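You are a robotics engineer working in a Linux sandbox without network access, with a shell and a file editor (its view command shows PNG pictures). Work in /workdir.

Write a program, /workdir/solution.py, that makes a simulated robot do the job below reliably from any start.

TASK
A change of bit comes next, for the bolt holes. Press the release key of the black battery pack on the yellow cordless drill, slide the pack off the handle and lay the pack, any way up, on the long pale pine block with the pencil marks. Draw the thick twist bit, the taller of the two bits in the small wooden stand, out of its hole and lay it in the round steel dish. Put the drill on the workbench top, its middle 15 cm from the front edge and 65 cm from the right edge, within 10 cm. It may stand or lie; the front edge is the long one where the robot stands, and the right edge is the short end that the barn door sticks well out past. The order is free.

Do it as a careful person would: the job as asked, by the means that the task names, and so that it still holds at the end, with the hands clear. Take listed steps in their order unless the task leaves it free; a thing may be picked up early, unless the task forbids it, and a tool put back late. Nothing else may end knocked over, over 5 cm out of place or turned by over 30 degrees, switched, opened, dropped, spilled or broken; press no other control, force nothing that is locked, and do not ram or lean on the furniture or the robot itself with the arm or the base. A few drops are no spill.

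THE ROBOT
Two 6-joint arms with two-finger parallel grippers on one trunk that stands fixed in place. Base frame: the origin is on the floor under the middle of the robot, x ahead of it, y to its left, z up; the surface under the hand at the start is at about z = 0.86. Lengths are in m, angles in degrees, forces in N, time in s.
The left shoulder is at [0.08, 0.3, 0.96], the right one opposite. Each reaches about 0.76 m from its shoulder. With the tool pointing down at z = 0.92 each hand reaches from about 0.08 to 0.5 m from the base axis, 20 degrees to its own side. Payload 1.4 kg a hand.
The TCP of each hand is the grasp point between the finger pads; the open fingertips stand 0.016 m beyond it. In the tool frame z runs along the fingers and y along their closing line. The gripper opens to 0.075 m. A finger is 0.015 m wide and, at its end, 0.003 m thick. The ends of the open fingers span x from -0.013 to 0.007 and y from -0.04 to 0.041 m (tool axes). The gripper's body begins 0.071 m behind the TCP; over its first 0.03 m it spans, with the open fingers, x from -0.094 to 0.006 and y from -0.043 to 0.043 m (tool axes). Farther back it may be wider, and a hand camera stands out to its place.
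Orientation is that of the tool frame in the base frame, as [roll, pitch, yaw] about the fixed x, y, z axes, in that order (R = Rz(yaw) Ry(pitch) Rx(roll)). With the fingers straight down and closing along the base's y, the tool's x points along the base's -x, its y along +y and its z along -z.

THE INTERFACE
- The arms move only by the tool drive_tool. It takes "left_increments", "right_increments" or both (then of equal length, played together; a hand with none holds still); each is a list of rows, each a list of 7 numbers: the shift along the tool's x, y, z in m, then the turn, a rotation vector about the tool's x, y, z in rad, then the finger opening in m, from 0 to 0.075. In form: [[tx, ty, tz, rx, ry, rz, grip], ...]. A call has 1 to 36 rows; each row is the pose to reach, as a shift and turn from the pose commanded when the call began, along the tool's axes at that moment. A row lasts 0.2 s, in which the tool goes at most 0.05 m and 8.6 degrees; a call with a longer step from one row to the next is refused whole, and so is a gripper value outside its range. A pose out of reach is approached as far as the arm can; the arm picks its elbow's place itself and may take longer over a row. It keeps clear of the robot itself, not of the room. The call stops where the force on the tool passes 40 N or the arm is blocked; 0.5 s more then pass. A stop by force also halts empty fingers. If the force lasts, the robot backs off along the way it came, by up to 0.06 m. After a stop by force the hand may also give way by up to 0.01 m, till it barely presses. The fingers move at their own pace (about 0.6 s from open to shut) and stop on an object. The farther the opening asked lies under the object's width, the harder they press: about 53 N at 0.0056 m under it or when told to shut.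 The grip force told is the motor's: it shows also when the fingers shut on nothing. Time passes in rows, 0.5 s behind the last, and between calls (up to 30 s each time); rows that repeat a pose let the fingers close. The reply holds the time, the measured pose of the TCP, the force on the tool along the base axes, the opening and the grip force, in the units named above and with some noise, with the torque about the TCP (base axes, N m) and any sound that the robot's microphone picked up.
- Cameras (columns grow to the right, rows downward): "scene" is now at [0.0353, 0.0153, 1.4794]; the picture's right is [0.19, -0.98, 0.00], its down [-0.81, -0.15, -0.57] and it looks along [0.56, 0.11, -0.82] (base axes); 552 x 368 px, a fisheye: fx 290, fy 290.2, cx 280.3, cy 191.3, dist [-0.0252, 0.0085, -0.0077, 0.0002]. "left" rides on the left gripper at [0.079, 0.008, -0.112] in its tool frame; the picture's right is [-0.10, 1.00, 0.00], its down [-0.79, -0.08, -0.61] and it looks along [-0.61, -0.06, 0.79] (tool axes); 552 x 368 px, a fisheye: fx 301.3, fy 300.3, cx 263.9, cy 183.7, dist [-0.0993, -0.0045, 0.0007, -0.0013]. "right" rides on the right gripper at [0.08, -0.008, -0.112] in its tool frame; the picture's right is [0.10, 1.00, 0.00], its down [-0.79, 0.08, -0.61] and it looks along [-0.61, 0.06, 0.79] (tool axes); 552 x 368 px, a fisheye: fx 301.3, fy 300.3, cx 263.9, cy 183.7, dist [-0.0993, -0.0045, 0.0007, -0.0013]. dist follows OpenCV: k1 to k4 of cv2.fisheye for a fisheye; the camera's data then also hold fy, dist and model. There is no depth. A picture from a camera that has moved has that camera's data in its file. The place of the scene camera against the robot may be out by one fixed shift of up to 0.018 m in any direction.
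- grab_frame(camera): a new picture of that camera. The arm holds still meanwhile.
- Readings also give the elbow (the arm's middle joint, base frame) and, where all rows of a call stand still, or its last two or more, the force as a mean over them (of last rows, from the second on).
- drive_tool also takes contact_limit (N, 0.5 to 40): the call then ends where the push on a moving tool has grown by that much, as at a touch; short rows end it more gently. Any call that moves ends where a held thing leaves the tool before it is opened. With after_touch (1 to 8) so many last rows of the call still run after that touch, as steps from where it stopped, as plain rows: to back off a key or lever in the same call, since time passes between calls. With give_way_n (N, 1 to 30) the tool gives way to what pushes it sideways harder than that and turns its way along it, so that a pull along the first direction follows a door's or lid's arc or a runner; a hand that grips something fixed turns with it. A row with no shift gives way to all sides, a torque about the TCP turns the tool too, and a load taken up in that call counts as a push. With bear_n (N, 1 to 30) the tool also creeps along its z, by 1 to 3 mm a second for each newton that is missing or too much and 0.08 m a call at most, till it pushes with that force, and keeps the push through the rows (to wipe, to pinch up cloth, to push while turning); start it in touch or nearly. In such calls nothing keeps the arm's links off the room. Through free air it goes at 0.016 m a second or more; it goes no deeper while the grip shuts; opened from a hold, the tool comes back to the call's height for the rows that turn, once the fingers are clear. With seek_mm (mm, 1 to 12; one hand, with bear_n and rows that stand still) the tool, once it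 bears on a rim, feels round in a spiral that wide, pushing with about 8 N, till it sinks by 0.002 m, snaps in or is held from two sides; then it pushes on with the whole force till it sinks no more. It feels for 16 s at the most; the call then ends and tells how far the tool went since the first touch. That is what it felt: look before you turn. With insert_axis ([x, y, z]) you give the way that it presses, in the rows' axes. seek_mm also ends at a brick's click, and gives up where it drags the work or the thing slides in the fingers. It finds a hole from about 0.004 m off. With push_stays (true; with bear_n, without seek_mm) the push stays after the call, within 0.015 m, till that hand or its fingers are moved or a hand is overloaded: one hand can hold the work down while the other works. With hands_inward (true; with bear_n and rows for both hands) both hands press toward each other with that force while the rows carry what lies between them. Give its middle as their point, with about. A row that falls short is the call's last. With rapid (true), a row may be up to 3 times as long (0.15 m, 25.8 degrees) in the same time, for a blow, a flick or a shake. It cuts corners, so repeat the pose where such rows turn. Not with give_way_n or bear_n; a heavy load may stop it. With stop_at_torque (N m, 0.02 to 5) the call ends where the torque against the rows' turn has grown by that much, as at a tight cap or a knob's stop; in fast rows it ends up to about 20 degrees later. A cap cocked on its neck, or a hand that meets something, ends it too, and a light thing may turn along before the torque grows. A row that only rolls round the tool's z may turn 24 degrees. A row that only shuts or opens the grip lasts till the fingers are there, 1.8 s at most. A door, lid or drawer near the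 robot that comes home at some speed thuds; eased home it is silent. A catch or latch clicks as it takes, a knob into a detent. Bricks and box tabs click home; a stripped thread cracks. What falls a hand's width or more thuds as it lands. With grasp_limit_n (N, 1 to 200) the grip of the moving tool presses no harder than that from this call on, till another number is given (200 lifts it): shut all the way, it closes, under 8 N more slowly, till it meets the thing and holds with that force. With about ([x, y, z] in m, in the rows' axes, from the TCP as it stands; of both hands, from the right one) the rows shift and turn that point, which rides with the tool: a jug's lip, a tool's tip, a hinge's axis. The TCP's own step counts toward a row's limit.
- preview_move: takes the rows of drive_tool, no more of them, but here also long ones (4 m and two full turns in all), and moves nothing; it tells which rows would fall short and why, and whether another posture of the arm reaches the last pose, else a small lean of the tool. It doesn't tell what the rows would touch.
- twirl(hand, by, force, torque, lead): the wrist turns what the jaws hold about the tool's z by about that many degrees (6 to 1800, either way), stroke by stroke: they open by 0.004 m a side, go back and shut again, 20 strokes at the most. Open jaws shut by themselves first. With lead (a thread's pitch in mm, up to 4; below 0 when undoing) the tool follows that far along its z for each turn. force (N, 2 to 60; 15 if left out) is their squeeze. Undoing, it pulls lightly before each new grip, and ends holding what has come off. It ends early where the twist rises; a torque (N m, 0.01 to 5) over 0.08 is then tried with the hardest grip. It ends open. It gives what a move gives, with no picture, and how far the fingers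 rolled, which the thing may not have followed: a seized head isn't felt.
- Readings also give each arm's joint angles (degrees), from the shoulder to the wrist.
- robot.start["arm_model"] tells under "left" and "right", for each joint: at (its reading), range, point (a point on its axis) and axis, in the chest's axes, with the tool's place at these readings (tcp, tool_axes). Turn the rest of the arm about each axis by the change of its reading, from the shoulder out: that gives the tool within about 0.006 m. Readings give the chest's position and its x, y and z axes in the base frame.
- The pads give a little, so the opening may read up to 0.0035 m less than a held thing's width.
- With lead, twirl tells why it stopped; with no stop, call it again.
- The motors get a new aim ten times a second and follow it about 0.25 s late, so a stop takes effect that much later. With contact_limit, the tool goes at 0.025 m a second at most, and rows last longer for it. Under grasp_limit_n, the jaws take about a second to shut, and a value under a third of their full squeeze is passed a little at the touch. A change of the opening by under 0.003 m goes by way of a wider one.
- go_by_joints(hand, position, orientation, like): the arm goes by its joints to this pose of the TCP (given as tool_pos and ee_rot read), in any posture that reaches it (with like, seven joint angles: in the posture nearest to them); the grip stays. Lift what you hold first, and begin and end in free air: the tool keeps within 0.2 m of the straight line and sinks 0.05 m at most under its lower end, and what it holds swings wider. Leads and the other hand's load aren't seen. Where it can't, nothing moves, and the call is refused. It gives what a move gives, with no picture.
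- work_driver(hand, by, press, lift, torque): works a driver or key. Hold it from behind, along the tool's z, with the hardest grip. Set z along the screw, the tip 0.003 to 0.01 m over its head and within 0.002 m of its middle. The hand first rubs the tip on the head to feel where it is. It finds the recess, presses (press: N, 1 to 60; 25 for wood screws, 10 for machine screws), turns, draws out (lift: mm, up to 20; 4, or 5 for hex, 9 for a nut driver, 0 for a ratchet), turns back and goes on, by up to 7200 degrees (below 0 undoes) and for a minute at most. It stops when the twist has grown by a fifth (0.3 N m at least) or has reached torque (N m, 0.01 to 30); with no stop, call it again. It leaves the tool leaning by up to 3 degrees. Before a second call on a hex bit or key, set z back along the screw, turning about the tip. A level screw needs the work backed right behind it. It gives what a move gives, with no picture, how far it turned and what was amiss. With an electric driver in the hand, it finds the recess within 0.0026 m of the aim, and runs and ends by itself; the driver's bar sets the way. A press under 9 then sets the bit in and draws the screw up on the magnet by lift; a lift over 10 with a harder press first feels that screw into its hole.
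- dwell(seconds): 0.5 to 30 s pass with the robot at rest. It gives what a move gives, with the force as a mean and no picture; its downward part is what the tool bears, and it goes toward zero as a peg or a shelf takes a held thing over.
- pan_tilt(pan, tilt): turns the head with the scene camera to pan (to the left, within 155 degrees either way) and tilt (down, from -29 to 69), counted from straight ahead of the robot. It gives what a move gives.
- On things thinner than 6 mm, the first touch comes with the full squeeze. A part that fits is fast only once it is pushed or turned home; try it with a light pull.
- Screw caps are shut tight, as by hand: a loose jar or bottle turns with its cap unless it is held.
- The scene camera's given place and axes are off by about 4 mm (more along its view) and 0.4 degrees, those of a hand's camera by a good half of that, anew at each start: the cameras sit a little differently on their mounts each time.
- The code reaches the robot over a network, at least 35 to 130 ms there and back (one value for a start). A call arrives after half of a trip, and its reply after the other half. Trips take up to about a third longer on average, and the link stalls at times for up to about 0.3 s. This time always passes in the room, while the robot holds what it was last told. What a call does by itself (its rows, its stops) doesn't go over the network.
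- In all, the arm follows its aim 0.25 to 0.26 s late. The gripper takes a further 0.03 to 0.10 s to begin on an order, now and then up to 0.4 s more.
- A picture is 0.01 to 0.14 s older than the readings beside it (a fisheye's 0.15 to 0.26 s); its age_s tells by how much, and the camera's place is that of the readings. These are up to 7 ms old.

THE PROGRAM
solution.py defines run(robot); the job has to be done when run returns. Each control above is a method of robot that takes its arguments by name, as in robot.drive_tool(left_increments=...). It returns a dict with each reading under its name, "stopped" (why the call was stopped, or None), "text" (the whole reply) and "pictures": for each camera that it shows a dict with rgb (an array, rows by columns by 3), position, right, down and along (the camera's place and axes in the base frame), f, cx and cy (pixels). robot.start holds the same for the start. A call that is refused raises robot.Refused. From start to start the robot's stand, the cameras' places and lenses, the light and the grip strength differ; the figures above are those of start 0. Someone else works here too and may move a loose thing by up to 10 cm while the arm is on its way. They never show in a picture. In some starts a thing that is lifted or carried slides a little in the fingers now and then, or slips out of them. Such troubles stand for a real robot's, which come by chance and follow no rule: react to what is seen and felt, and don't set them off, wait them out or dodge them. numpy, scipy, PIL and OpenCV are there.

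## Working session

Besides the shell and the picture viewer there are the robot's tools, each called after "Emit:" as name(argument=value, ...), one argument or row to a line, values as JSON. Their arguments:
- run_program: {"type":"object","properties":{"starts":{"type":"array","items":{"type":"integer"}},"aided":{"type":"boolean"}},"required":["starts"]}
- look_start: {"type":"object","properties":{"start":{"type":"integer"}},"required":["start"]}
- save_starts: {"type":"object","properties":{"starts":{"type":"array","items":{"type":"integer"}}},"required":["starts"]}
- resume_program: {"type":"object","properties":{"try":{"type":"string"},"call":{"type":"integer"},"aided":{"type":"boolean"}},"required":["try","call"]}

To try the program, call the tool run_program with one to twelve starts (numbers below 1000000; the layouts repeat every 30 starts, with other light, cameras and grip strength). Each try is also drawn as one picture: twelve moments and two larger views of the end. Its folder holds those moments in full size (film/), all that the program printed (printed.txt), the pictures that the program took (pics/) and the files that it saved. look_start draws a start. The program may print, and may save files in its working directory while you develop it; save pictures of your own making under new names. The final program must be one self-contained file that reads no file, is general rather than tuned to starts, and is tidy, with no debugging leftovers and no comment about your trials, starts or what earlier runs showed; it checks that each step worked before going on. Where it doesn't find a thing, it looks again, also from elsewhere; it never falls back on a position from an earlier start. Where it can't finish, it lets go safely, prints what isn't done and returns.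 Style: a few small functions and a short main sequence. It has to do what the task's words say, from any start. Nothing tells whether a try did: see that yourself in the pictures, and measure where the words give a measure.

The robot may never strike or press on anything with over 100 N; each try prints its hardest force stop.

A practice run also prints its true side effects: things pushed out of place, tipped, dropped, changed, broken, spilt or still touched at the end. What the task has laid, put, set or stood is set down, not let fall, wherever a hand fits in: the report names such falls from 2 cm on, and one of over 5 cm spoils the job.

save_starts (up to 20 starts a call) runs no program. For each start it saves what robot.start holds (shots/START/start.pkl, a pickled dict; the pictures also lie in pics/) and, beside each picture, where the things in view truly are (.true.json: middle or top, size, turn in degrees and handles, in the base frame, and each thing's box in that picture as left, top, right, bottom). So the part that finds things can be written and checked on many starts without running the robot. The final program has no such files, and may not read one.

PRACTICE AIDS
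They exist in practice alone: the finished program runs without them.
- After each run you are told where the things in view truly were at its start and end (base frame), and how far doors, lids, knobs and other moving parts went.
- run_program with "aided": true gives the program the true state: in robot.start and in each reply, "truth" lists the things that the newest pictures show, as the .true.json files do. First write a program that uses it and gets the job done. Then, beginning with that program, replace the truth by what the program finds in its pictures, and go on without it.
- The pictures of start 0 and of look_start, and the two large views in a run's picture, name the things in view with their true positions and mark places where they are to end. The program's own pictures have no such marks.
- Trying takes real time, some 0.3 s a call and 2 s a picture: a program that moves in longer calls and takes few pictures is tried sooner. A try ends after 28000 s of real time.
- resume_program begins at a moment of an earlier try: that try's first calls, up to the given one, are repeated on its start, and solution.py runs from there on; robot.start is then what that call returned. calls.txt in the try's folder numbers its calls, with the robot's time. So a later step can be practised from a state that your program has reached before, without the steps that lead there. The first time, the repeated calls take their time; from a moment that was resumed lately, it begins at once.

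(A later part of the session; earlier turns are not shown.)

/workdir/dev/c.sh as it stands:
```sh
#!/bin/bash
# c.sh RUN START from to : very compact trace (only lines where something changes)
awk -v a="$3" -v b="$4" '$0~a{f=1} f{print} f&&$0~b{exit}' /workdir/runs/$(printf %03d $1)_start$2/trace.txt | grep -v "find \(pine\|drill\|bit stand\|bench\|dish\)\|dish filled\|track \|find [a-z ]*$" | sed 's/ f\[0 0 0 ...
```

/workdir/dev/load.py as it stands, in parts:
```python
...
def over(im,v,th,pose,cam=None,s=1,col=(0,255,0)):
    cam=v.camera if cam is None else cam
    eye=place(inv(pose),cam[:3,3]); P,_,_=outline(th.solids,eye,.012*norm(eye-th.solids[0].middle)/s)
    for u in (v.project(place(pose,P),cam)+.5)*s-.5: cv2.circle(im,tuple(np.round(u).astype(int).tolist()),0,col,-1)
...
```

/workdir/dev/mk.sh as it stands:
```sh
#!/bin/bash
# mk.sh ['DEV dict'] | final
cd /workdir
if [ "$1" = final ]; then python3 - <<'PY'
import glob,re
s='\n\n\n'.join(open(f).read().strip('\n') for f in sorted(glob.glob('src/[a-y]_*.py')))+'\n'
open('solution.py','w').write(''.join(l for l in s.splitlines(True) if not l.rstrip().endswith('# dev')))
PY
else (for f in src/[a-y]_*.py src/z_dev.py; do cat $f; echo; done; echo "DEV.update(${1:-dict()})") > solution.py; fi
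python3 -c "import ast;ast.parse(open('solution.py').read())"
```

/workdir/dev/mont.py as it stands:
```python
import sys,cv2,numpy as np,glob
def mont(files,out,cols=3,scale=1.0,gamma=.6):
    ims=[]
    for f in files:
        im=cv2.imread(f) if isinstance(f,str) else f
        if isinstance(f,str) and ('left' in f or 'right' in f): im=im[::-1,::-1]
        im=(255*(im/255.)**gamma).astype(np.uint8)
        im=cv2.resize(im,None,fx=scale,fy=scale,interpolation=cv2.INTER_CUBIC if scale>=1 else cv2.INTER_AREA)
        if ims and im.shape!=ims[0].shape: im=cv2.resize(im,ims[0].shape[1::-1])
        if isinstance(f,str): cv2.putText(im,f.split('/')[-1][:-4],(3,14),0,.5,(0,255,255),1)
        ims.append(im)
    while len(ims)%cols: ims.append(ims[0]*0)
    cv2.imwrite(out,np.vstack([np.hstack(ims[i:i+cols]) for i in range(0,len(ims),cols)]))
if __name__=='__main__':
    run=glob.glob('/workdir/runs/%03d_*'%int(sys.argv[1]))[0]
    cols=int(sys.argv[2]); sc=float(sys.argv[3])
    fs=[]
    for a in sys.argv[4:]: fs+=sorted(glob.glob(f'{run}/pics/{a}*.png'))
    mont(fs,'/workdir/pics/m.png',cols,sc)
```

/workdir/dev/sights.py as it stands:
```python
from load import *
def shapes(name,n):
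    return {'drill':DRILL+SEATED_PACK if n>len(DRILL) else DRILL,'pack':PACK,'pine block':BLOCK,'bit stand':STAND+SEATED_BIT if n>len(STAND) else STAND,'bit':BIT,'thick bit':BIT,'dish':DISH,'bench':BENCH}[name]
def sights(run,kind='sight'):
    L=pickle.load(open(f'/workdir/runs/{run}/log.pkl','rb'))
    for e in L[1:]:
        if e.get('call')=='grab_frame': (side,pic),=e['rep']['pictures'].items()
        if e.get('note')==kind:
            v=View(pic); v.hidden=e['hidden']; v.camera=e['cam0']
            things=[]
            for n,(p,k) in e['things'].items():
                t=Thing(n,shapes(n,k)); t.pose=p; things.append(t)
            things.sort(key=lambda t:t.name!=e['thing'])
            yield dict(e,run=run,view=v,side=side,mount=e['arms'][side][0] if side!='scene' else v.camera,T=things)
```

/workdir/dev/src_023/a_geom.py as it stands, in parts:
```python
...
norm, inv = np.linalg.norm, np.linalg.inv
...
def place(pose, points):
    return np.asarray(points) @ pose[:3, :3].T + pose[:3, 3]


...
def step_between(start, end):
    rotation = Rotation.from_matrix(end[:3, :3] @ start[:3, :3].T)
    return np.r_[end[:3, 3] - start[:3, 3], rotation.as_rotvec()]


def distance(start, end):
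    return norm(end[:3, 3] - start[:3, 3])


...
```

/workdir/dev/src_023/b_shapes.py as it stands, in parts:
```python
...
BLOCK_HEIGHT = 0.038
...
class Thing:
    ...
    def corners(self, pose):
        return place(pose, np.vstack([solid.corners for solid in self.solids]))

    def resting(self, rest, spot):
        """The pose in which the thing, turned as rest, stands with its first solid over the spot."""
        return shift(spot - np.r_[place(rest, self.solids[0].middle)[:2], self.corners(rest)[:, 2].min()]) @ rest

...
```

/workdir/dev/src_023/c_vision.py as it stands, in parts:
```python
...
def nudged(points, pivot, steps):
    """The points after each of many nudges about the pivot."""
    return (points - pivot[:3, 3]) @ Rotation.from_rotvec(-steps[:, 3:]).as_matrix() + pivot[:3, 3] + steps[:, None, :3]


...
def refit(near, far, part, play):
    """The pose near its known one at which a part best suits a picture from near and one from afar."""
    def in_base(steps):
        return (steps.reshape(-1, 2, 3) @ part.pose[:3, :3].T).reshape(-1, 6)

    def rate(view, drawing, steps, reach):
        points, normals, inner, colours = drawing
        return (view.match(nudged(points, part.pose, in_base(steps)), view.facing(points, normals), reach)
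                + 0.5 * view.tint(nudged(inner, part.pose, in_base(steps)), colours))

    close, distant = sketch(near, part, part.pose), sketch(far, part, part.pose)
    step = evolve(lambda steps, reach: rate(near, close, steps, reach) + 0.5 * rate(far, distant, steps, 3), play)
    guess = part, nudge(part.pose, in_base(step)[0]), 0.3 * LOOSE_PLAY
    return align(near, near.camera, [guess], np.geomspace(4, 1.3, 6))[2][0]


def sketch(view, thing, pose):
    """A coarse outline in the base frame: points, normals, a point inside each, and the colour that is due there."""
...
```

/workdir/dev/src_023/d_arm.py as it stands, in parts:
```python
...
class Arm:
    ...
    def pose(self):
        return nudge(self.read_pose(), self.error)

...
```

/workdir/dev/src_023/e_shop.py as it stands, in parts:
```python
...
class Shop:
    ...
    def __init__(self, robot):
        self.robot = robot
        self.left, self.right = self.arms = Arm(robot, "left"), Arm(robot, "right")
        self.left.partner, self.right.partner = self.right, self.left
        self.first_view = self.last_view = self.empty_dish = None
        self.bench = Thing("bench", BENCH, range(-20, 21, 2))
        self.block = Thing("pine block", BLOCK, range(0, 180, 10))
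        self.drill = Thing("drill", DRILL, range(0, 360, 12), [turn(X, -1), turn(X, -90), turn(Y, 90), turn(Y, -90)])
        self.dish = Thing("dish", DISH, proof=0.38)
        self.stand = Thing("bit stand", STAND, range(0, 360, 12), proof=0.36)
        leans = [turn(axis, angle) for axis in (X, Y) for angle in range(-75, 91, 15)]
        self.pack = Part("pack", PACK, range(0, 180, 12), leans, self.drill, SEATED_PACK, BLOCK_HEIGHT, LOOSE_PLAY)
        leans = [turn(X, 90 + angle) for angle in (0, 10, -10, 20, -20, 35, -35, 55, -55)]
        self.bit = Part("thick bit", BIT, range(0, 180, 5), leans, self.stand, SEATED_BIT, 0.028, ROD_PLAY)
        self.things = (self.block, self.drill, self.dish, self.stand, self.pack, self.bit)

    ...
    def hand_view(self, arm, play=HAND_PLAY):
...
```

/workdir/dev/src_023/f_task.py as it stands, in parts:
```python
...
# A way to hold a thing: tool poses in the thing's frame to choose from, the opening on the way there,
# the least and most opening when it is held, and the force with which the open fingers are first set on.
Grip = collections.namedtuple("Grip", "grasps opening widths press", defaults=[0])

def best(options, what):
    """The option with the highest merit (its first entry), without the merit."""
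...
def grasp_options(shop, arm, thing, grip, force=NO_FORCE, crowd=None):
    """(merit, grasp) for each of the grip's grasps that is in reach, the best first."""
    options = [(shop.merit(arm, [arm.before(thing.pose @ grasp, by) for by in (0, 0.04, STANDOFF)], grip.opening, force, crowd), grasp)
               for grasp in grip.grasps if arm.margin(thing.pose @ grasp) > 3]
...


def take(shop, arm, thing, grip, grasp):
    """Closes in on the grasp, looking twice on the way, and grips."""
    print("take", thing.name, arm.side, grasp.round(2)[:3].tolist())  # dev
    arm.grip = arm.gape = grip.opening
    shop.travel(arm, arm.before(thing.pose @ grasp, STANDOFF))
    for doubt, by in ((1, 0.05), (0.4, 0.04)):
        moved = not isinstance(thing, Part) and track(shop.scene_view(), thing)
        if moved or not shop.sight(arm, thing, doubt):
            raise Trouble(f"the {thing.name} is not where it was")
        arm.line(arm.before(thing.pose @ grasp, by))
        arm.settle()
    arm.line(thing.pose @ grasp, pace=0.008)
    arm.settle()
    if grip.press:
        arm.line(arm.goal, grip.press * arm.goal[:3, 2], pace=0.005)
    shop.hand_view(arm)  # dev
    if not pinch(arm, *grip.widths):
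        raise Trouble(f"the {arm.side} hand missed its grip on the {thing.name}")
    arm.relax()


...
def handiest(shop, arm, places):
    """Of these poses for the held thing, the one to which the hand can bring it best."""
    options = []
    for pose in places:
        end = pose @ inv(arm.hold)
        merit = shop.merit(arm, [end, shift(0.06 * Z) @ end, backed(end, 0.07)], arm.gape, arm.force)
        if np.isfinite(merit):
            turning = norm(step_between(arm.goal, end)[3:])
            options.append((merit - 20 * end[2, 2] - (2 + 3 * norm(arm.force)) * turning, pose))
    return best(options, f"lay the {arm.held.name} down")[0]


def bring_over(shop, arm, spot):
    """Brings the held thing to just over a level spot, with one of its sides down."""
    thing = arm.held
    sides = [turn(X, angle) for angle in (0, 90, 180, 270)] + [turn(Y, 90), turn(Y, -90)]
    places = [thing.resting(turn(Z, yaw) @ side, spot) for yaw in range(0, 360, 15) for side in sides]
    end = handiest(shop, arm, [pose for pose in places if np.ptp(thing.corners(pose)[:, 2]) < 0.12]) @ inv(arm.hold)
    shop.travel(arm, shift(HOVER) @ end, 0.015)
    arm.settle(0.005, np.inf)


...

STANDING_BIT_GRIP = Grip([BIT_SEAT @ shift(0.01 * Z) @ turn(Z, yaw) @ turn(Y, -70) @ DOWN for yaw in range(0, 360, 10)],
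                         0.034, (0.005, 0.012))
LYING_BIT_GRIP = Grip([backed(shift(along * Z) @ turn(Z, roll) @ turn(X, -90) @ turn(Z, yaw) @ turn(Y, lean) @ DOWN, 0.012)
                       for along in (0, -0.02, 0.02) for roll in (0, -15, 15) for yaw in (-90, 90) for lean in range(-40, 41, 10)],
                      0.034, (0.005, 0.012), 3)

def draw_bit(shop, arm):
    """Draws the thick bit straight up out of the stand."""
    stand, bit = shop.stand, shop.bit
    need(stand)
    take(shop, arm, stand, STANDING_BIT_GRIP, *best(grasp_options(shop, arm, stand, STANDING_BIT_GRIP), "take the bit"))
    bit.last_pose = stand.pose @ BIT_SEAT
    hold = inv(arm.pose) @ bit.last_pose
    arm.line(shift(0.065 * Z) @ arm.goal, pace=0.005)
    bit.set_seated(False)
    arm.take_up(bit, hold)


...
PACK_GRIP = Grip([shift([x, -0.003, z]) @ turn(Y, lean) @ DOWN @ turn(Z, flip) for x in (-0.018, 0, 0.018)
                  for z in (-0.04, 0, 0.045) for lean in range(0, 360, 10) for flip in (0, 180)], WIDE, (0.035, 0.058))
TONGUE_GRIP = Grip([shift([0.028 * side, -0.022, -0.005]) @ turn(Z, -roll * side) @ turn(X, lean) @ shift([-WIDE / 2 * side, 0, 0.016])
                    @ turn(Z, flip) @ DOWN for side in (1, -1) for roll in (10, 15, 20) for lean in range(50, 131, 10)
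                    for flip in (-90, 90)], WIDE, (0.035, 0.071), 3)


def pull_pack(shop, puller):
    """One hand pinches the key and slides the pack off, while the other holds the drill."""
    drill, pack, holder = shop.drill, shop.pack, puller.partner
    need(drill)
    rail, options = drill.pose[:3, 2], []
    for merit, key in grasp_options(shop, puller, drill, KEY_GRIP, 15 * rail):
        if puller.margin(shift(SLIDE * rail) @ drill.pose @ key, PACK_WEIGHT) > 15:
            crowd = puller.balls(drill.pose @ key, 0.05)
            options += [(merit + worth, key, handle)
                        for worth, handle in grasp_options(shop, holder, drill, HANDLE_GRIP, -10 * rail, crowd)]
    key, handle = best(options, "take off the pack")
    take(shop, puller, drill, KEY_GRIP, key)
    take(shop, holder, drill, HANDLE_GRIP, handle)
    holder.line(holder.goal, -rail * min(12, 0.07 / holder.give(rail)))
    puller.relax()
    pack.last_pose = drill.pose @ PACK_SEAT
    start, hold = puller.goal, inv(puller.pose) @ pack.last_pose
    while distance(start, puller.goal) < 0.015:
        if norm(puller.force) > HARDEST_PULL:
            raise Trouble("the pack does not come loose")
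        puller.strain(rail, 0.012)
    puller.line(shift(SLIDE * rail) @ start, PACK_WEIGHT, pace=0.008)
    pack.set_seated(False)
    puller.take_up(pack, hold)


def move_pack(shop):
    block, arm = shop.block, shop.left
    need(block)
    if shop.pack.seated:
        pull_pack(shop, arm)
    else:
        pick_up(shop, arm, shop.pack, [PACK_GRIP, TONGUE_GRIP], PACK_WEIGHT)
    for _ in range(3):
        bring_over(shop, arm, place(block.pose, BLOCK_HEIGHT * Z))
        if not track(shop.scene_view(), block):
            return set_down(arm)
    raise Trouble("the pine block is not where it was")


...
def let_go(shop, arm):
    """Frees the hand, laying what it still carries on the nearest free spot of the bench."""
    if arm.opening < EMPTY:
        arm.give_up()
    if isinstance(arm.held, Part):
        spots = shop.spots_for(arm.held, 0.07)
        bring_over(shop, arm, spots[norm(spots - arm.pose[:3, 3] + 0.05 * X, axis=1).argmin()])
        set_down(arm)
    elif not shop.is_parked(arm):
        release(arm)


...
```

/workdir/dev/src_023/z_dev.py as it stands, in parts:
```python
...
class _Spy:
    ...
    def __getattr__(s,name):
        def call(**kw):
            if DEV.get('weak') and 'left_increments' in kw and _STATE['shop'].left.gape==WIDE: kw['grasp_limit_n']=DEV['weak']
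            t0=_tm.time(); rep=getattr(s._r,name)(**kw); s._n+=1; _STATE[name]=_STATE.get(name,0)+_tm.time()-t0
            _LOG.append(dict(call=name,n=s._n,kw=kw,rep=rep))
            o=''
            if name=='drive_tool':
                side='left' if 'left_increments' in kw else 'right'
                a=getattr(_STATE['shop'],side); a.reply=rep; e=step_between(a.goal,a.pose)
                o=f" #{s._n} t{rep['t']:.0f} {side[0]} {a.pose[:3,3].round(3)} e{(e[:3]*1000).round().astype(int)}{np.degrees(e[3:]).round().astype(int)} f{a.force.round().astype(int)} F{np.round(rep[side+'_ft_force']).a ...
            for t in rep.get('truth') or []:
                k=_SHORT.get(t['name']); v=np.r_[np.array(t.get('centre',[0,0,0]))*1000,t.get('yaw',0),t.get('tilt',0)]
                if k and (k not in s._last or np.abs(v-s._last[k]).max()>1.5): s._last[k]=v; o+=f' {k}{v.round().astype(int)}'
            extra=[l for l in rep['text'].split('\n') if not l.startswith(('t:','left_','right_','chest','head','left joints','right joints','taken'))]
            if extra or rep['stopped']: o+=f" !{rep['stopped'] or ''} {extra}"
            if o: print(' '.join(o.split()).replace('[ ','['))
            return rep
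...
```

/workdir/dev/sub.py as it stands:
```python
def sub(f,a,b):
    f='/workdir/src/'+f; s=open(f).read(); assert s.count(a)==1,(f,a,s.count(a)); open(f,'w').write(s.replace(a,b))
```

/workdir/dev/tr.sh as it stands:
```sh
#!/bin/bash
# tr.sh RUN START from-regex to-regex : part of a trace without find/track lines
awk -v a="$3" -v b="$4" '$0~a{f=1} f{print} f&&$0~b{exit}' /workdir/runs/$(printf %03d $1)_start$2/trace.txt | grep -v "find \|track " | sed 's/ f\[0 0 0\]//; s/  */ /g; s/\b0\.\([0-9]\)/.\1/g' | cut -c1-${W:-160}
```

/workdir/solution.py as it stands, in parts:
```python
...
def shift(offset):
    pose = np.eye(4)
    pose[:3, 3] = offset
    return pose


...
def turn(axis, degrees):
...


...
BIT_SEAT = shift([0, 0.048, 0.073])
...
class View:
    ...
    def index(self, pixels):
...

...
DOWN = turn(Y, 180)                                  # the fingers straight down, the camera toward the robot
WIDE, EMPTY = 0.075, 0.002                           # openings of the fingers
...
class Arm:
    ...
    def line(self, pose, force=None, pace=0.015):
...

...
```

```bash
cd /workdir/dev; cat t36.py; python3 - <<'P'
import pickle
L=pickle.load(open('../runs/025_start4/log.pkl','rb'))
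T=[t for e in L[1:] for t in (e.get('rep') or {}).get('truth') or [] if t['name']=='black battery pack']
print(T[0]); print(T[-1])
L=pickle.load(open('../runs/025_start11/log.pkl','rb'))
T=[t for e in L[1:] for t in (e.get('rep') or {}).get('truth') or [] if t['name']=='black battery pack']
print(T[-1])
P
sed -i "s/'right joints','taken'/'right joints','taken','stops so far'/" ../src/z_dev.py; W=120 ./c.sh 25 11 "Drop planned pack" "XXX" | grep -v "seat " | head -40
```

```text
# replay the sights of loose parts
from sights import *
import load
O=[]
def note(kind,thing,view,cam,sup,step,pose): O.append((sup,pose,view,cam))
load.note=note; IM=[]
for run in sys.argv[1:]:
    L=pickle.load(open(f'../runs/{run}/log.pkl','rb')); TR={}
    class R: start=L[0]
    s=Shop(R); pt=False; k=0; o=[]
    for e in L[1:]:
        for t in (e.get('rep') or {}).get('truth') or []: TR[t['name']]=t
        if e.get('call')=='pan_tilt': pt=True; k=0
        if e.get('call')=='grab_frame':
            (side,pic),=e['rep']['pictures'].items()
            if pt: s.last_view=View(pic); pt=False
        if e.get('note')=='sight' and e['thing'] in('pack','thick bit'):
            for t in s.things:
                if not(k and t.name==e['thing']): t.pose=e['things'].get(t.name,[None])[0]
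            s.pack.set_seated(e['things']['drill'][1]>len(DRILL)); s.bit.set_seated(False)
            v=View(pic,HAND_PLAY*(1,.4)[k]); v.hidden=e['hidden']; v.camera=e['cam0']; s.hand_view=lambda *a:v
            a=getattr(s,side); a.error=np.zeros(6); a.read_pose=lambda:e['arms'][side][0]
            th=s.pack if e['thing']=='pack' else s.bit; th.proof=0; s.sight(a,th,(1,.4)[k]); k+=1
            tr=TR['black battery pack' if th is s.pack else '3/8 inch twist bit']; sup,p,v,cam=O[-1]
            ref=(s.block,'pine test block',.019) if th is s.pack else (s.stand,'bit stand',.017)
            off=ref[0].pose[:3,3]+ref[2]*Z-TR[ref[1]]['centre']
            f=lambda p:f"{((p[:3,3]-off-tr['centre'])*1000).round().astype(int)}t{np.degrees(np.arccos(abs(p[2,2])))-tr['tilt']:.0f}r{np.degrees(np.arcsin(p[2,0])):.0f}y{np.degrees(np.arctan2(p[1,0],p[0,0])):.0f}"
            o.append(f"{sup*100:.0f} {f(p)}"); im=bright(pic['rgb']); over(im,v,th,p,cam); IM.append(cv2.resize(im[::-1,::-1],None,fx=.7,fy=.7))
    print(run,' '.join(' | '.join(o).split()))
{'name': 'black battery pack', 'centre': [0.67, 0.199, 0.924], 'size': [0.074, 0.052, 0.113], 'yaw': -180.0, 'tilt': 1, 'foot_top_z': [0.867, 0.981]}
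{'name': 'black battery pack', 'centre': [0.411, 0.24, 0.887], 'size': [0.074, 0.052, 0.113], 'yaw': 159.0, 'tilt': 89, 'foot_top_z': [0.86, 0.913]}
{'name': 'black battery pack', 'centre': [0.539, 0.234, 0.887], 'size': [0.074, 0.052, 0.113], 'yaw': -163.0, 'tilt': 89, 'foot_top_z': [0.86, 0.913]}
Drop planned pack .174
take drill right [[.37, -.5, .78, -.0], [-.91, .0, .42, .04], [-.21, -.87, -.45, .04]]
[46] sight drill [.532 .063 .859] [ -2. 1. -10.] .35 [ 8 -6 -7][-4.7 -.3 .5]
[48] sight drill [.531 .064 .859] [ -2. 1. -10.] .33 [ 1 1 -2][ .2 -.7 .2]
#157 t331 l [.552 .185 .996] e[0 1 20][0 -2 0] f[0 0 14] o49.3 P[544 187 944 170 2] ! ['heard: pop']
#158 t335 l [.543 .188 1.075] e[-11 1 2][0 1 0] f[0 0 6] o49.3 P[534 191 1024 170 1]
best lay the pack down 25.7
#159 t338 l [.509 .273 1.082] e[-6 -2 -4][0 2 0] f[0 0 6] o49.3 P[498 276 1030 168 3]
#160 t339 l [.516 .271 1.107] e[2 -3 21][-1 -4 -1] f[0 0 6] o61.3 P[490 232 887 -165 89]
Setback: dev drop
#162 t342 r [.535 .108 .898] e[2 -2 4][0 -1 0] o48.2 D[524 63 918 169 1]
[55] find pack [.502 .227 .89 ] [89. 13. 13.] .90 .88 .85
best pick up the pack -119.5
Setback: there is no safe way to pick up the pack
[62] find pack [.501 .227 .89 ] [89. 12. 12.] .91 .90 .86
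best pick up the pack -113.9
Setback: there is no safe way to pick up the pack
[69] find pack [.502 .227 .89 ] [89. 12. 12.] .92 .90 .88
best pick up the pack -119.8
Setback: there is no safe way to pick up the pack
[76] find pack [.497 .229 .895] [ -0. -109. 143.] .90 .90 .86
best pick up the pack 3.4
take pack left [[-.0, .94, -.34, .01], [.0, .34, .94, -.02], [1.0, .0, -.0, -.0]]
[77] sight pack [.498 .225 .893] [ -7. 110. -127.] .59 [ 2 -2 -2][ 1.9 .9 -1.3]
[78] sight pack [.499 .226 .892] [ -14. 117. -119.] .62 [-2 1 3][-1.3 -.8 .6]
#196 t431 l [.499 .224 .931] e[16 -3 15][0 -5 -1] f[1 0 -3] o17.4 D[526 62 918 167 0] P[524 233 890 -163 91] blk[510 342
Setback: the left hand missed its grip on the pack
#197 t433 l [.502 .22 .938] e[2 -4 7][-1 -1 -1] o0.0 D[529 60 918 164 0] P[539 234 887 -163 89] !stopped in row 4 (left 
Setback: stopped in row 4 (left hand): the held thing left the tool; the commanded pose is now the measured one
[85] find pack [.551 .229 .89 ] [89. 14. 14.] .84 .82 .81
Not done: the pack is not on the pine block
times 1162 148 {'drive_tool': 746, 'pan_tilt': 55, 'dwell': 98, 'grab_frame': 95}
```

```bash
cd /workdir/dev; python3 t36.py 020_start0 020_start1 020_start5 025_start3 025_start4 025_start11 2>&1 | tail -8; python3 - <<'PY'
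from sub import sub
sub('c_vision.py','''    """The pose near its known one at which a part best suits a picture from near and one from afar."""
    def in_base(steps):
        return (steps.reshape(-1, 2, 3) @ part.pose[:3, :3].T).reshape(-1, 6)
''','''    """The pose, resting at the same level as its known one, at which a part best suits a near and a far picture."""
    def in_base(steps):
        steps = (steps.reshape(-1, 2, 3) @ part.pose[:3, :3].T).reshape(-1, 6)
        steps[:, 2] += corners[:, 2].min() - nudged(corners, part.pose, steps)[..., 2].min(1)
        return steps
''')
sub('c_vision.py','''    close, distant = sketch(near, part, part.pose), sketch(far, part, part.pose)
''','''    corners, close, distant = part.corners(part.pose), sketch(near, part, part.pose), sketch(far, part, part.pose)
''')
PY
echo; python3 t36.py 020_start0 020_start1 020_start5 025_start3 025_start4 025_start11 2>&1 | tail -8; grep -n "pan_tilt" ../runs/025_start11/calls.txt | head; grep -n "pan_tilt" ../runs/025_start4/calls.txt | head -8;  grep -n "pan_tilt" ../runs/025_start8/calls.txt | head -3
```

```text
020_start0 39 [ 3 4 -4]t-3r0y138 | 41 [ 3 4 -4]t-4r0y138
020_start1 39 [ 2 3 -2]t-3r0y132 | 43 [ 0 3 -1]t-2r0y131 | 39 [ 1 4 -3]t-3r0y131 | 40 [ 0 2 -3]t-1r0y132
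020_start5 61 [ -9 -2 -10]t16r1y84 | 54 [ 1 -3 -10]t16r0y90 | 46 [-2 -1 -8]t13r-0y90 | 47 [ 3 2 -3]t-7r-0y91 | 38 [ 0 4 -1]t-7r-1y91
025_start3 54 [ 5 7 -8]t-9r-75y73 | 38 [5 8 2]t-12r-80y84
025_start4 50 [ 45 -29 -17]t-44r6y63 | 41 [ 35 -15 -26]t-52r10y67 | 46 [ 18 -14 -9]t-7r0y51 | 43 [ 23 -16 -14]t-20r0y52
025_start11 46 [ 31 -16 -27]t-12r1y65 | 68 [ 13 -7 -29]t12r-0y65 | 63 [ 14 -9 -36]t14r-0y66 | 60 [ 4 -1 4]t-6r-3y-169 | 64 [ 4 -1 4]t0r-1y-164

020_start0 42 [ 0 0 -2]t-1r-0y138 | 39 [ 1 1 -1]t-1r0y138
020_start1 37 [-3 0 -1]t-0r0y132 | 42 [ 1 3 -2]t-1r0y131 | 40 [-1 2 -1]t-1r0y132 | 40 [-2 1 0]t-2r0y132
020_start5 65 [ 8 -7 -21]t19r0y85 | 62 [24 -2 2]t-4r1y87 | 50 [ 9 -1 -5]t6r2y90 | 41 [2 3 0]t-0r-0y93 | 37 [0 4 0]t-4r-1y91
025_start3 38 [-5 8 4]t-1r-74y107 | 40 [-1 8 3]t-9r-85y91
025_start4 40 [ 6 -4 0]t-0r-0y50 | 36 [11 -9 -2]t-0r-1y49 | 42 [ 4 -6 0]t-2r0y50 | 32 [ 9 -5 -3]t-0r0y51
025_start11 35 [ 9 -7 7]t-9r0y64 | 60 [ 10 -6 -15]t13r-0y64 | 59 [ 7 -6 -21]t15r-1y65 | 60 [ 4 -1 4]t-7r-4y-169 | 55 [ 3 -2 5]t-5r-5y-167
5:5 13.3 s pan_tilt
31:31 79.9 s pan_tilt
41:41 110.2 s pan_tilt
81:81 180.6 s pan_tilt
110:110 246.3 s pan_tilt
172:172 368.2 s pan_tilt
175:175 377.0 s pan_tilt
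178:178 385.8 s pan_tilt
181:181 394.4 s pan_tilt
202:202 444.0 s pan_tilt
5:5 13.7 s pan_tilt
32:32 81.9 s pan_tilt
49:49 125.6 s pan_tilt
97:97 212.1 s pan_tilt
129:129 280.3 s pan_tilt
190:190 394.5 s pan_tilt
253:253 519.2 s pan_tilt
256:256 527.0 s pan_tilt
5:5 12.4 s pan_tilt
32:32 80.3 s pan_tilt
55:55 122.6 s pan_tilt
```

```bash
cd /workdir/dev; W=110 ./c.sh 25 11 "Drop planned bit" "best move the drill" | grep -v "seat " | head -30; cat >> t36.py <<'P'
IM+=[0*IM[0]]*(-len(IM)%4); cv2.imwrite('../pics/m.png',np.vstack([np.hstack(IM[k:k+4]) for k in range(0,len(IM),4)]))
P
python3 t36.py 025_start3 025_start11 >/dev/null
```

```text
Drop planned bit .214
#23 t60 r [.592 -.121 .996] e[-1 -1 -14][-1 2 0] o8.6 B[579 -112 983 180 2] st[578 -160 877 -89 0]
best lay the thick bit down -13.8
#24 t64 r [.522 -.148 1.074] e[-3 0 -4][0 0 0] o8.6 B[506 -141 1063 -177 17]
#25 t65 r [.522 -.148 1.074] e[-3 0 -4][0 0 0] o20.6 B[522 -195 888 -122 69] ! ['heard: thud']
#26 t66 r [.523 -.149 1.076] e[-2 -1 -2][0 0 0] o0.0 B[512 -210 885 80 72]
Setback: dev drop
[16] find thick bit [ .537 -.22 .865] [80. 48. 48.] 1.07 1.06 1.06
best pick up the thick bit -.8
take thick bit right [[-.0, 1.0, .0, -.0], [-.64, .0, -.77, .01], [-.77, -.0, .64, -.03]]
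[17] sight thick bit [ .553 -.228 .859] [105. 67. 39.] .21 [ 0 -5 0][1. 1.9 .1]
Setback: the thick bit is not where it was
[24] find thick bit [ .52 -.211 .887] [63. 38. 54.] 1.05 1.04 1.02
best pick up the thick bit 10.7
take thick bit right [[-.0, 1.0, .0, -.0], [-.5, .0, -.87, .01], [-.87, -.0, .5, -.01]]
[25] sight thick bit [ .531 -.218 .873] [75. 47. 51.] .57 [ 4 -7 -4][-.2 2.1 .1]
[26] sight thick bit [ .529 -.218 .867] [76. 49. 51.] .55 [-1 0 1][1.1 .1 .4]
#57 t140 r [.526 -.216 .877] e[2 -1 0][0 0 0] f[1 -1 -3] o7.8 B[513 -208 885 78 71]
#59 t143 r [.511 -.211 .916] e[-2 -1 -11][0 1 0] o7.8 B[500 -206 924 77 73]
best lay the thick bit down 8.7
#60 t146 r [.503 -.279 .981] e[-1 2 -9][0 1 0] o7.8 B[491 -269 988 71 71]
[27] sight dish [ .545 -.312 .86 ] [ 0. 0. -2.] .53 [ 2 2 -1][ .9 -.1 .6]
#63 t151 r [.536 -.308 .946] e[-5 1 1][0 0 0] o7.8 B[523 -301 955 71 70]
#64 t152 r [.542 -.309 .946] e[1 0 1][0 0 0] o7.8 B[528 -300 954 71 70]
[28] sight dish [ .544 -.314 .86 ] [ 0. 0. -2.] .52 [ 0 -1 1][ .7 .4 -.2]
#67 t159 r [.545 -.31 .913] e[4 1 8][0 -1 0] o7.8 B[531 -301 923 71 71]
#68 t160 r [.545 -.31 .911] e[5 1 6][0 -1 0] o7.8 B[531 -302 921 69 73]
#69 t161 r [.544 -.311 .909] e[4 0 4][0 -1 0] o7.8 B[530 -301 919 69 74] dish[534 -309 882 180 2]
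#70 t162 r [.544 -.31 .907] e[3 1 2][0 -1 0] o7.8 dish[534 -309 883 -180 3]
#73 t165 r [.545 -.31 .909] e[1 0 2][0 0 0] o7.8 dish[534 -309 880 -180 0]
```

View /workdir/pics/m.png

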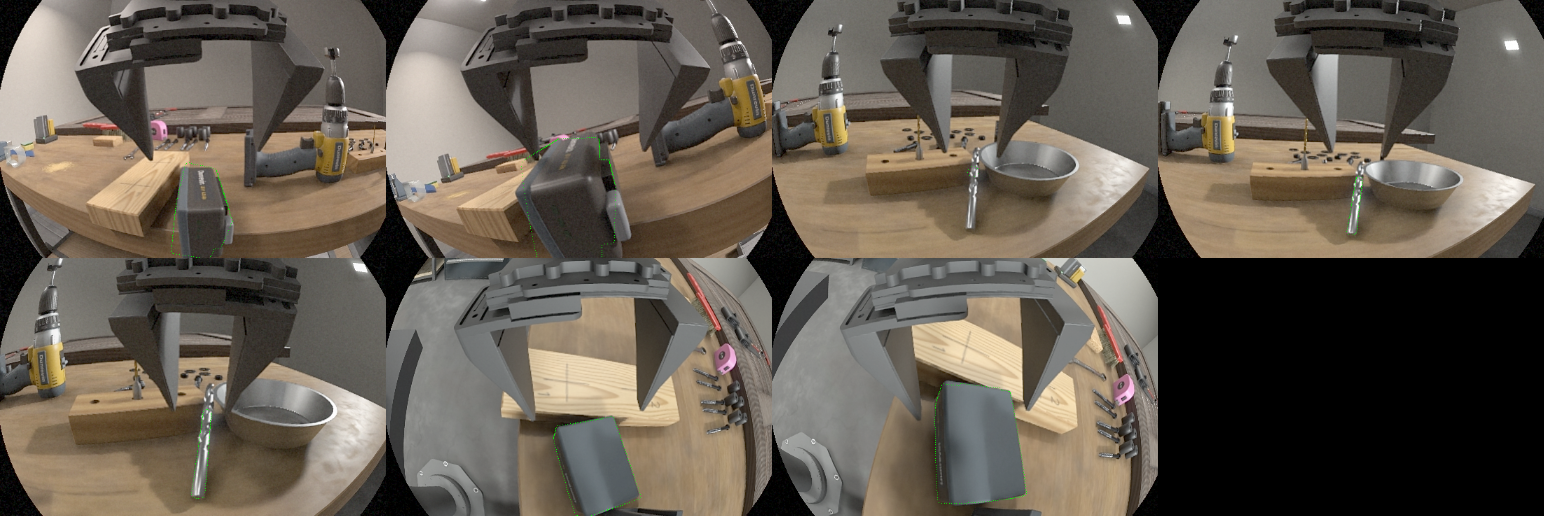

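```bash
cd /workdir/dev; tail -1 ../runs/021_start0/solution.py; python3 - <<'PY'
from sub import sub
import re
s=open('../src/f_task.py').read()
a=s.index('TONGUE_GRIP = '); b=s.index('def pull_pack')
s=s[:a]+'''

def straddle_grip(side):
    """A grip across the pack's width, which barely fits: one finger goes down beside it, then the other is eased over."""
    tops = [turn(Z, face) @ shift(0.022 * Y) @ turn(X, -90) @ turn(Z, flip) @ DOWN for face in (0, 180) for flip in (-90, 90)]
    grasps = [top @ shift([0, 0.043 * side, 0.009]) @ turn(X, 8 * side) @ turn(Y, lean) @ shift([0, -WIDE / 2 * side, -0.017])
              for top in tops for lean in range(-40, 41, 10)]
    easing = [shift(-0.016 * side * Y), turn(Z, 7), turn(Z, -14), turn(Z, 7), shift(0.015 * Z) @ turn(X, -8 * side)]
    return Grip(grasps, WIDE, (0.068, WIDE), easing)


'''+s[b:]
s=s.replace('''(0.035, 0.058))



def straddle''','''(0.035, 0.058))


def straddle''')
open('../src/f_task.py','w').write(s)
sub('f_task.py','[PACK_GRIP, TONGUE_GRIP]','[PACK_GRIP, straddle_grip(1), straddle_grip(-1)]')
sub('f_task.py','''# the least and most opening when it is held, and the force with which the open fingers are first set on.
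Grip = collections.namedtuple("Grip", "grasps opening widths press", defaults=[0])''','''# the least and most opening when it is held, and the small moves that ease the open fingers on under a light push.
Grip = collections.namedtuple("Grip", "grasps opening widths easing", defaults=[()])''')
sub('f_task.py','''    if grip.press:
        arm.line(arm.goal, grip.press * arm.goal[:3, 2], pace=0.005)
''','''    for move in grip.easing:
        shop.hand_view(arm)  # dev
        arm.line(arm.goal @ move, -3 * Z, pace=0.005)
''')
sub('f_task.py','0.034, (0.005, 0.012), 3)','0.034, (0.005, 0.012), [np.eye(4)])')
sub('f_task.py','''STANDING_BIT_GRIP = Grip([BIT_SEAT @ shift(0.01 * Z) @ turn(Z, yaw) @ turn(Y, -70) @ DOWN for yaw in range(0, 360, 10)],
                         0.034, (0.005, 0.012))
''','''STANDING_BIT_GRIP = Grip([shift(0.01 * Z) @ turn(Z, yaw) @ turn(Y, -70) @ DOWN for yaw in range(0, 360, 10)],
                         0.034, (0.005, 0.012))
SEATED_BIT_GRIP = STANDING_BIT_GRIP._replace(grasps=BIT_SEAT @ STANDING_BIT_GRIP.grasps)
''')
sub('f_task.py','take(shop, arm, stand, STANDING_BIT_GRIP, *best(grasp_options(shop, arm, stand, STANDING_BIT_GRIP)','take(shop, arm, stand, SEATED_BIT_GRIP, *best(grasp_options(shop, arm, stand, SEATED_BIT_GRIP)')
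sub('e_shop.py','35, -35, 55, -55)]','35, -35, 55, -55, 90)]')
PY
cd ..; dev/mk.sh "dict(skip=['move_bit'],init=lambda s:(setattr(s.pack,'last_pose',shift([.5,.27,1])),s.pack.set_seated(False),s.bit.set_seated(False),setattr(s,'bit_is_home',lambda:True),globals().update(TRIES=2)))"
```

```text
DEV.update(dict(skip=['move_bit'],init=lambda s:setattr(s.pack,'last_pose',shift([.53,.2,.9]))))
```

Emit:
resume_program(
  try="025_start11",
  call=171,
  aided=true,
)

```text
start 11: the program ran to its end; ended at 520 s after 85 calls; force stops 0; side effects: battery was dropped, not set down; 3/8 inch twist bit was let fall 3 cm into its place; picture: runs/026_start11/film.png
truly, at the start (base frame, m): cordless drill middle [0.72, 0.075, 0.918], turned -180.0 degrees; black battery pack middle [0.72, 0.199, 0.924], turned -180.0 degrees; pine test block middle [0.51, 0.34, 0.879], turned -90.0 degrees; 3/8 inch twist bit middle [0.58, -0.112, 0.933], turned 180.0 degrees; steel parts dish middle [0.535, -0.309, 0.88], turned 180.0 degrees; workbench top top [0.695, 0.34, 0.86], turned -180.0 degrees; bit stand middle [0.58, -0.16, 0.877], turned -90.0 degrees; 1/8 inch pilot bit middle [0.58, -0.16, 0.915], turned 180.0 degrees; hex bolt middle [0.682, -0.338, 0.888], turned -163.0 degrees; hex bolt middle [0.702, -0.273, 0.866], turned -109.0 degrees; hex bolt middle [0.703, -0.221, 0.866], turned 83.0 degrees; hex bolt middle [0.702, -0.154, 0.866], turned -143.0 degrees; hex nut middle [0.738, -0.332, 0.864], turned 180.0 degrees; hex nut middle [0.751, -0.244, 0.864], turned -134.0 degrees; hex nut middle [0.768, -0.269, 0.864], turned -157.0 degrees; flat washer middle [0.786, -0.322, 0.861], turned -169.0 degrees
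truly, at the end (base frame, m): cordless drill middle [0.528, 0.061, 0.918], turned 164.0 degrees; black battery pack middle [0.536, 0.231, 0.887], turned -167.0 degrees; pine test block middle [0.51, 0.341, 0.879], turned -90.0 degrees; 3/8 inch twist bit middle [0.528, -0.299, 0.886], turned 45.0 degrees; steel parts dish middle [0.534, -0.308, 0.88], turned -180.0 degrees; workbench top top [0.695, 0.34, 0.86], turned -180.0 degrees
truly, parts that move: black battery pack release key turns from 0 (shut) to 9 (open) degrees: -0 at the start, -0 to 9 on the way, -0 at the end; drill gear slider slides from 0 (shut) to 12 (open) mm: -0 at the start, -0 to -0 on the way, -0 at the end; drill clutch collar turns from 0 (shut) to 240 (open) degrees: 0 at the start, 0 to 0 on the way, 0 at the end; drill chuck turns from 0 (shut) to 360 (open) degrees: 0 at the start, 0 to 0 on the way, -0 at the end; chuck sleeve turns from 0 (shut) to 180 (open) degrees: 0 at the start, 0 to 0 on the way, 0 at the end; drill direction switch slides from -5 (shut) to 5 (open) mm: 5 at the start, 5 to 5 on the way, 5 at the end; drill trigger slides from 0 (shut) to 9 (open) mm: -0 at the start, -0 to -0 on the way, -0 at the end
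Setback: there is no safe way to lay the pack down
Setback: the left hand missed its grip on the pack
Not done: the pack is not on the pine block
```

```bash
cd /workdir/dev; W=140 ./tr.sh 26 11 "best pick" "XXX" | grep -v "seat " | head -24; ls ../runs/026_start11/pics | grep left.png | tr '\n' ' '; python3 - <<'P'
import glob
from mont import mont
fs=sorted(glob.glob(f'../runs/026_start11/pics/*left.png'))
mont([fs[k] for k in (-12,-11,-8,-5,-4,-1)],'/workdir/pics/m.png',3,.7)
P
```

```text
best pick up the pack 2.5
take pack left [[.0, .99, -.14, .01], [.0, .14, .99, -.04], [1.0, -.0, -.0, .0]]
#8 t398 l [.46 .27 1.031] e[-2 2 -1][0 0 0] F[-2 0 -2] o75.0
[9] sight pack [.494 .229 .9 ] [ -14. 107. -143.] .44 [ 6 -3 -2][ 2.7 .1 -1.4]
#11 t402 l [.484 .254 .984] e[-3 2 2][0 0 0] F[-4 0 -2] o75.0
#12 t403 l [.485 .253 .982] e[-1 1 0][0 0 0] F[-4 0 -2] o75.0
[10] sight pack [.499 .227 .892] [ -17. 114. -126.] .73 [ 0 1 -2][-.7 -.4 -.6]
#15 t407 l [.487 .229 .961] e[1 -2 -5][-1 1 0] F[3 1 0] o75.0
#16 t408 l [.486 .231 .966] e[0 0 -1][0 0 0] F[4 0 1] o75.0
#17 t410 l [.493 .229 .934] e[2 0 7][0 -1 0] F[1 1 1] o75.0
#18 t411 l [.491 .229 .927] e[0 0 0][0 0 0] F[-2 1 0] o75.0
#21 t414 l [.499 .232 .922] e[-8 -1 -6][1 2 0] f[0 0 -3] F[-3 -1 2] o75.0
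#24 t418 l [.5 .232 .917] e[-7 -1 -12][1 2 0] f[0 0 -3] F[-4 0 -2] o75.0 P[492 231 887 -169 89]
#27 t422 l [.503 .233 .914] e[-3 0 -15][1 2 -1] f[0 0 -3] F[6 0 1] o75.0 P[496 231 887 -160 89]
#30 t426 l [.501 .234 .914] e[-6 2 -15][1 2 1] f[0 0 -3] F[-5 -1 -3] o75.0 P[494 230 887 -162 89]
#33 t430 l [.503 .233 .907] e[-6 2 -7][1 1 0] f[0 0 -3] F[-6 0 1] o75.0
#36 t432 l [.503 .234 .907] e[-6 2 -7][1 1 0] f[0 0 -3] F[-3 0 2] o74.4
#37 t433 l [.503 .233 .907] e[0 0 0][0 0 0] F[4 -1 1] o74.4
#38 t437 l [.502 .235 .962] e[-1 -1 -4][0 1 0] f[0 0 6] F[-1 -1 -7] o74.4 P[495 232 940 -163 89]
best lay the pack down -65.5
Setback: there is no safe way to lay the pack down
best lay the pack down 20.4
#39 t440 l [.457 .221 .921] e[-1 0 -2][-1 1 0] f[0 0 6] F[5 0 -5] o74.4 P[450 222 899 -163 94]
#40 t443 l [.456 .223 .905] e[-2 3 7][0 0 0] F[4 1 5] o74.2 P[450 223 886 -163 90]
214_left.png 218_left.png 224_left.png 227_left.png 230_left.png 234_left.png 237_left.png 240_left.png 256_left.png 260_left.png 269_left.png 272_left.png 275_left.png 278_left.png 281_left.png 284_left.png 
```

View /workdir/pics/m.png

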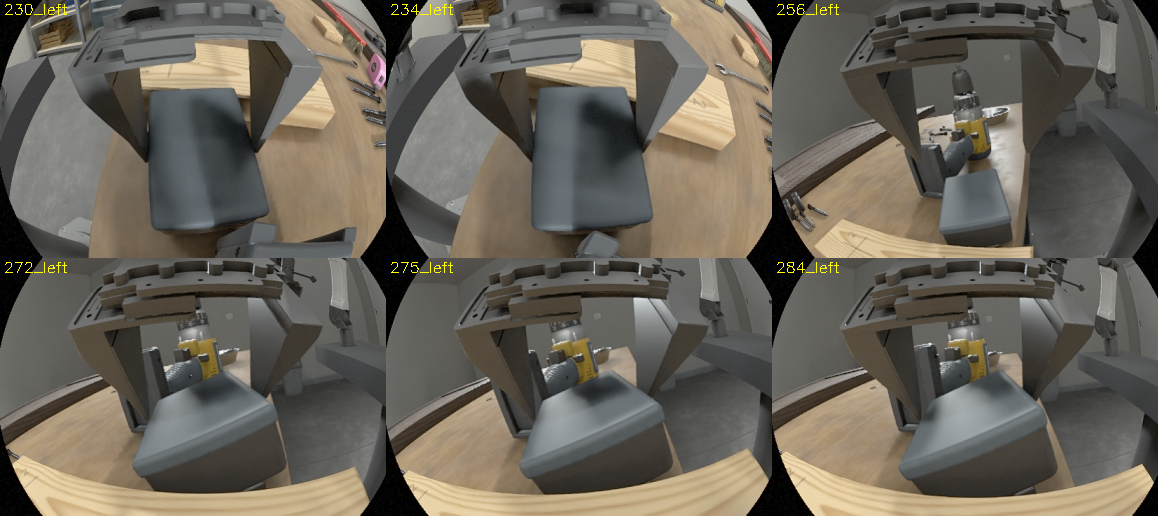

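```bash
cd /workdir/dev; awk '/best pick/{n++} n==2' ../runs/026_start11/trace.txt | head -16 | sed 's/ f\[0 0 0\]//; s/  */ /g; s/\b0\.\([0-9]\)/.\1/g' | cut -c1-130;  python3 - <<'PY'
from sub import sub
sub('f_task.py','''def bring_over(shop, arm, spot):
    """Brings the held thing to just over a level spot, with one of its sides down."""
    thing = arm.held
    sides = [turn(X, angle) for angle in (0, 90, 180, 270)] + [turn(Y, 90), turn(Y, -90)]
    places = [thing.resting(turn(Z, yaw) @ side, spot) for yaw in range(0, 360, 15) for side in sides]
    end = handiest(shop, arm, [pose for pose in places if np.ptp(thing.corners(pose)[:, 2]) < 0.12]) @ inv(arm.hold)
''','''def bring_over(shop, arm, spots):
    """Brings the held thing to just over one of these level spots, with one of its sides down."""
    thing = arm.held
    sides = [turn(X, angle) for angle in (0, 90, 180, 270)] + [turn(Y, 90), turn(Y, -90)]
    rests = [turn(Z, yaw) @ side for side in sides if np.ptp(thing.corners(side)[:, 2]) < 0.12 for yaw in range(0, 360, 15)]
    end = handiest(shop, arm, [thing.resting(rest, spot) for spot in spots for rest in rests]) @ inv(arm.hold)
''')
sub('f_task.py','''    """Of these poses for the held thing, the one to which the hand can bring it best."""''','''    """Of these poses for the held thing, the one to which the hand can bring it best, near the first if it can."""''')
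sub('f_task.py','''            turning = norm(step_between(arm.goal, end)[3:])
            options.append((merit - 20 * end[2, 2] - (2 + 3 * norm(arm.force)) * turning, pose))''','''            turning = (2 + 3 * norm(arm.force)) * norm(step_between(arm.goal, end)[3:])
            options.append((merit - 20 * end[2, 2] - turning - 200 * distance(pose, places[0]), pose))''')
sub('f_task.py','bring_over(shop, arm, place(block.pose, BLOCK_HEIGHT * Z))','bring_over(shop, arm, place(block.pose, [(x, 0, BLOCK_HEIGHT) for x in (0, -0.04, 0.04, -0.07, 0.07)]))')
sub('f_task.py','axis=1).argmin()])','axis=1).argsort()[:100:20]])')
PY
```

```text
best pick up the pack 4.4
take pack left [[.09, .99, .11, -.01], [-.64, .14, -.76, .03], [-.77, -.0, .64, -.01]]
#48 t467 l [.411 .292 1.004] e[-5 1 0][0 0 1] F[-1 0 0] o75.0
[17] sight pack [.46 .215 .89 ] [89. 13. 15.] .68 [ 5 -2 3][ 2. -.3 .7]
#51 t473 l [.432 .253 .962] e[-1 1 4][0 0 0] F[0 2 1] o75.0
#52 t474 l [.432 .253 .96 ] e[-1 1 1][0 0 0] F[0 1 2] o75.0
[18] sight pack [.459 .215 .89 ] [90. 13. 15.] .68 [ 0 0 -1][ 0. -.3 -0. ]
#55 t478 l [.434 .246 .948] e[-2 0 -3][0 0 0] F[2 1 1] o75.0
#56 t480 l [.434 .246 .949] e[-1 0 -3][0 0 0] F[-1 1 0] o75.0
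#57 t482 l [.45 .223 .924] e[2 0 3][0 -1 0] F[-1 1 1] o75.0
#58 t483 l [.45 .223 .924] e[2 0 3][0 -1 0] F[-3 1 2] o75.0
#59 t484 l [.45 .223 .924] e[2 0 3][0 -1 0] F[-3 0 2] o75.0
#60 t485 l [.45 .223 .923] e[2 0 3][0 -1 0] F[-1 1 3] o75.0
#63 t488 l [.461 .227 .919] e[-2 0 -4][0 0 0] f[0 0 -3] F[-5 -1 3] o75.0 P[455 224 889 -162 90]
#66 t491 l [.46 .226 .918] e[-3 -2 -5][0 1 1] f[0 0 -3] F[2 -1 5] o75.0 P[457 225 888 -166 90]
#69 t496 l [.466 .226 .92 ] e[3 -2 -3][1 -1 -1] f[0 0 -3] F[-3 0 3] o75.0 P[460 225 890 -165 90]
```

```bash
cd /workdir/dev; python3 - <<'PY'
from sub import sub
sub('f_task.py','for top in tops for lean in range(-40, 41, 10)]','for top in tops for lean in range(-20, 21, 10)]')
sub('f_task.py','shift(-0.016 * side * Y)','shift(-0.011 * side * Y)')
sub('f_task.py','''        shop.hand_view(arm)  # dev
        arm.line(arm.goal @ move''','''        arm.line(arm.goal @ move''')
PY
cd ..; dev/mk.sh "dict(skip=['move_bit'],init=lambda s:(setattr(s.pack,'last_pose',shift([.5,.27,1])),s.pack.set_seated(False),s.bit.set_seated(False),setattr(s,'bit_is_home',lambda:True),globals().update(TRIES=3)))"
```

```text
(no output)
```

Emit:
resume_program(
  try="025_start11",
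  call=171,
  aided=true,
)

```text
start 11: the program ran to its end; ended at 596 s after 88 calls; force stops 0; side effects: 3/8 inch twist bit was let fall 3 cm into its place; picture: runs/027_start11/film.png
truly, at the start (base frame, m): cordless drill middle [0.72, 0.075, 0.918], turned -180.0 degrees; black battery pack middle [0.72, 0.199, 0.924], turned -180.0 degrees; pine test block middle [0.51, 0.34, 0.879], turned -90.0 degrees; 3/8 inch twist bit middle [0.58, -0.112, 0.933], turned 180.0 degrees; steel parts dish middle [0.535, -0.309, 0.88], turned 180.0 degrees; workbench top top [0.695, 0.34, 0.86], turned -180.0 degrees; bit stand middle [0.58, -0.16, 0.877], turned -90.0 degrees; 1/8 inch pilot bit middle [0.58, -0.16, 0.915], turned 180.0 degrees; hex bolt middle [0.682, -0.338, 0.888], turned -163.0 degrees; hex bolt middle [0.702, -0.273, 0.866], turned -109.0 degrees; hex bolt middle [0.703, -0.221, 0.866], turned 83.0 degrees; hex bolt middle [0.702, -0.154, 0.866], turned -143.0 degrees; hex nut middle [0.738, -0.332, 0.864], turned 180.0 degrees; hex nut middle [0.751, -0.244, 0.864], turned -134.0 degrees; hex nut middle [0.768, -0.269, 0.864], turned -157.0 degrees; flat washer middle [0.786, -0.322, 0.861], turned -169.0 degrees
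truly, at the end (base frame, m): cordless drill middle [0.525, 0.062, 0.918], turned 167.0 degrees; black battery pack middle [0.644, 0.231, 0.887], turned -156.0 degrees; pine test block middle [0.511, 0.344, 0.879], turned -88.0 degrees; 3/8 inch twist bit middle [0.528, -0.299, 0.886], turned 45.0 degrees; steel parts dish middle [0.534, -0.308, 0.88], turned -180.0 degrees; workbench top top [0.695, 0.34, 0.86], turned -180.0 degrees
truly, parts that move: drill trigger slides from 0 (shut) to 9 (open) mm: -0 at the start, -0 to -0 on the way, -0 at the end; drill direction switch slides from -5 (shut) to 5 (open) mm: 5 at the start, 5 to 5 on the way, 5 at the end; drill chuck turns from 0 (shut) to 360 (open) degrees: -0 at the start, -0 to -0 on the way, -0 at the end; chuck sleeve turns from 0 (shut) to 180 (open) degrees: 0 at the start, 0 to 0 on the way, 0 at the end; drill clutch collar turns from 0 (shut) to 240 (open) degrees: 0 at the start, 0 to 0 on the way, 0 at the end; black battery pack release key turns from 0 (shut) to 9 (open) degrees: -0 at the start, -0 to 0.6 on the way, -0 at the end
Setback: the left hand missed its grip on the pack
Setback: the left hand missed its grip on the pack
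Setback: the left hand missed its grip on the pack
Setback: stopped in row 9 (left hand): the held thing left the tool; the commanded pose is now the measured one
Not done: the pack is not on the pine block
```

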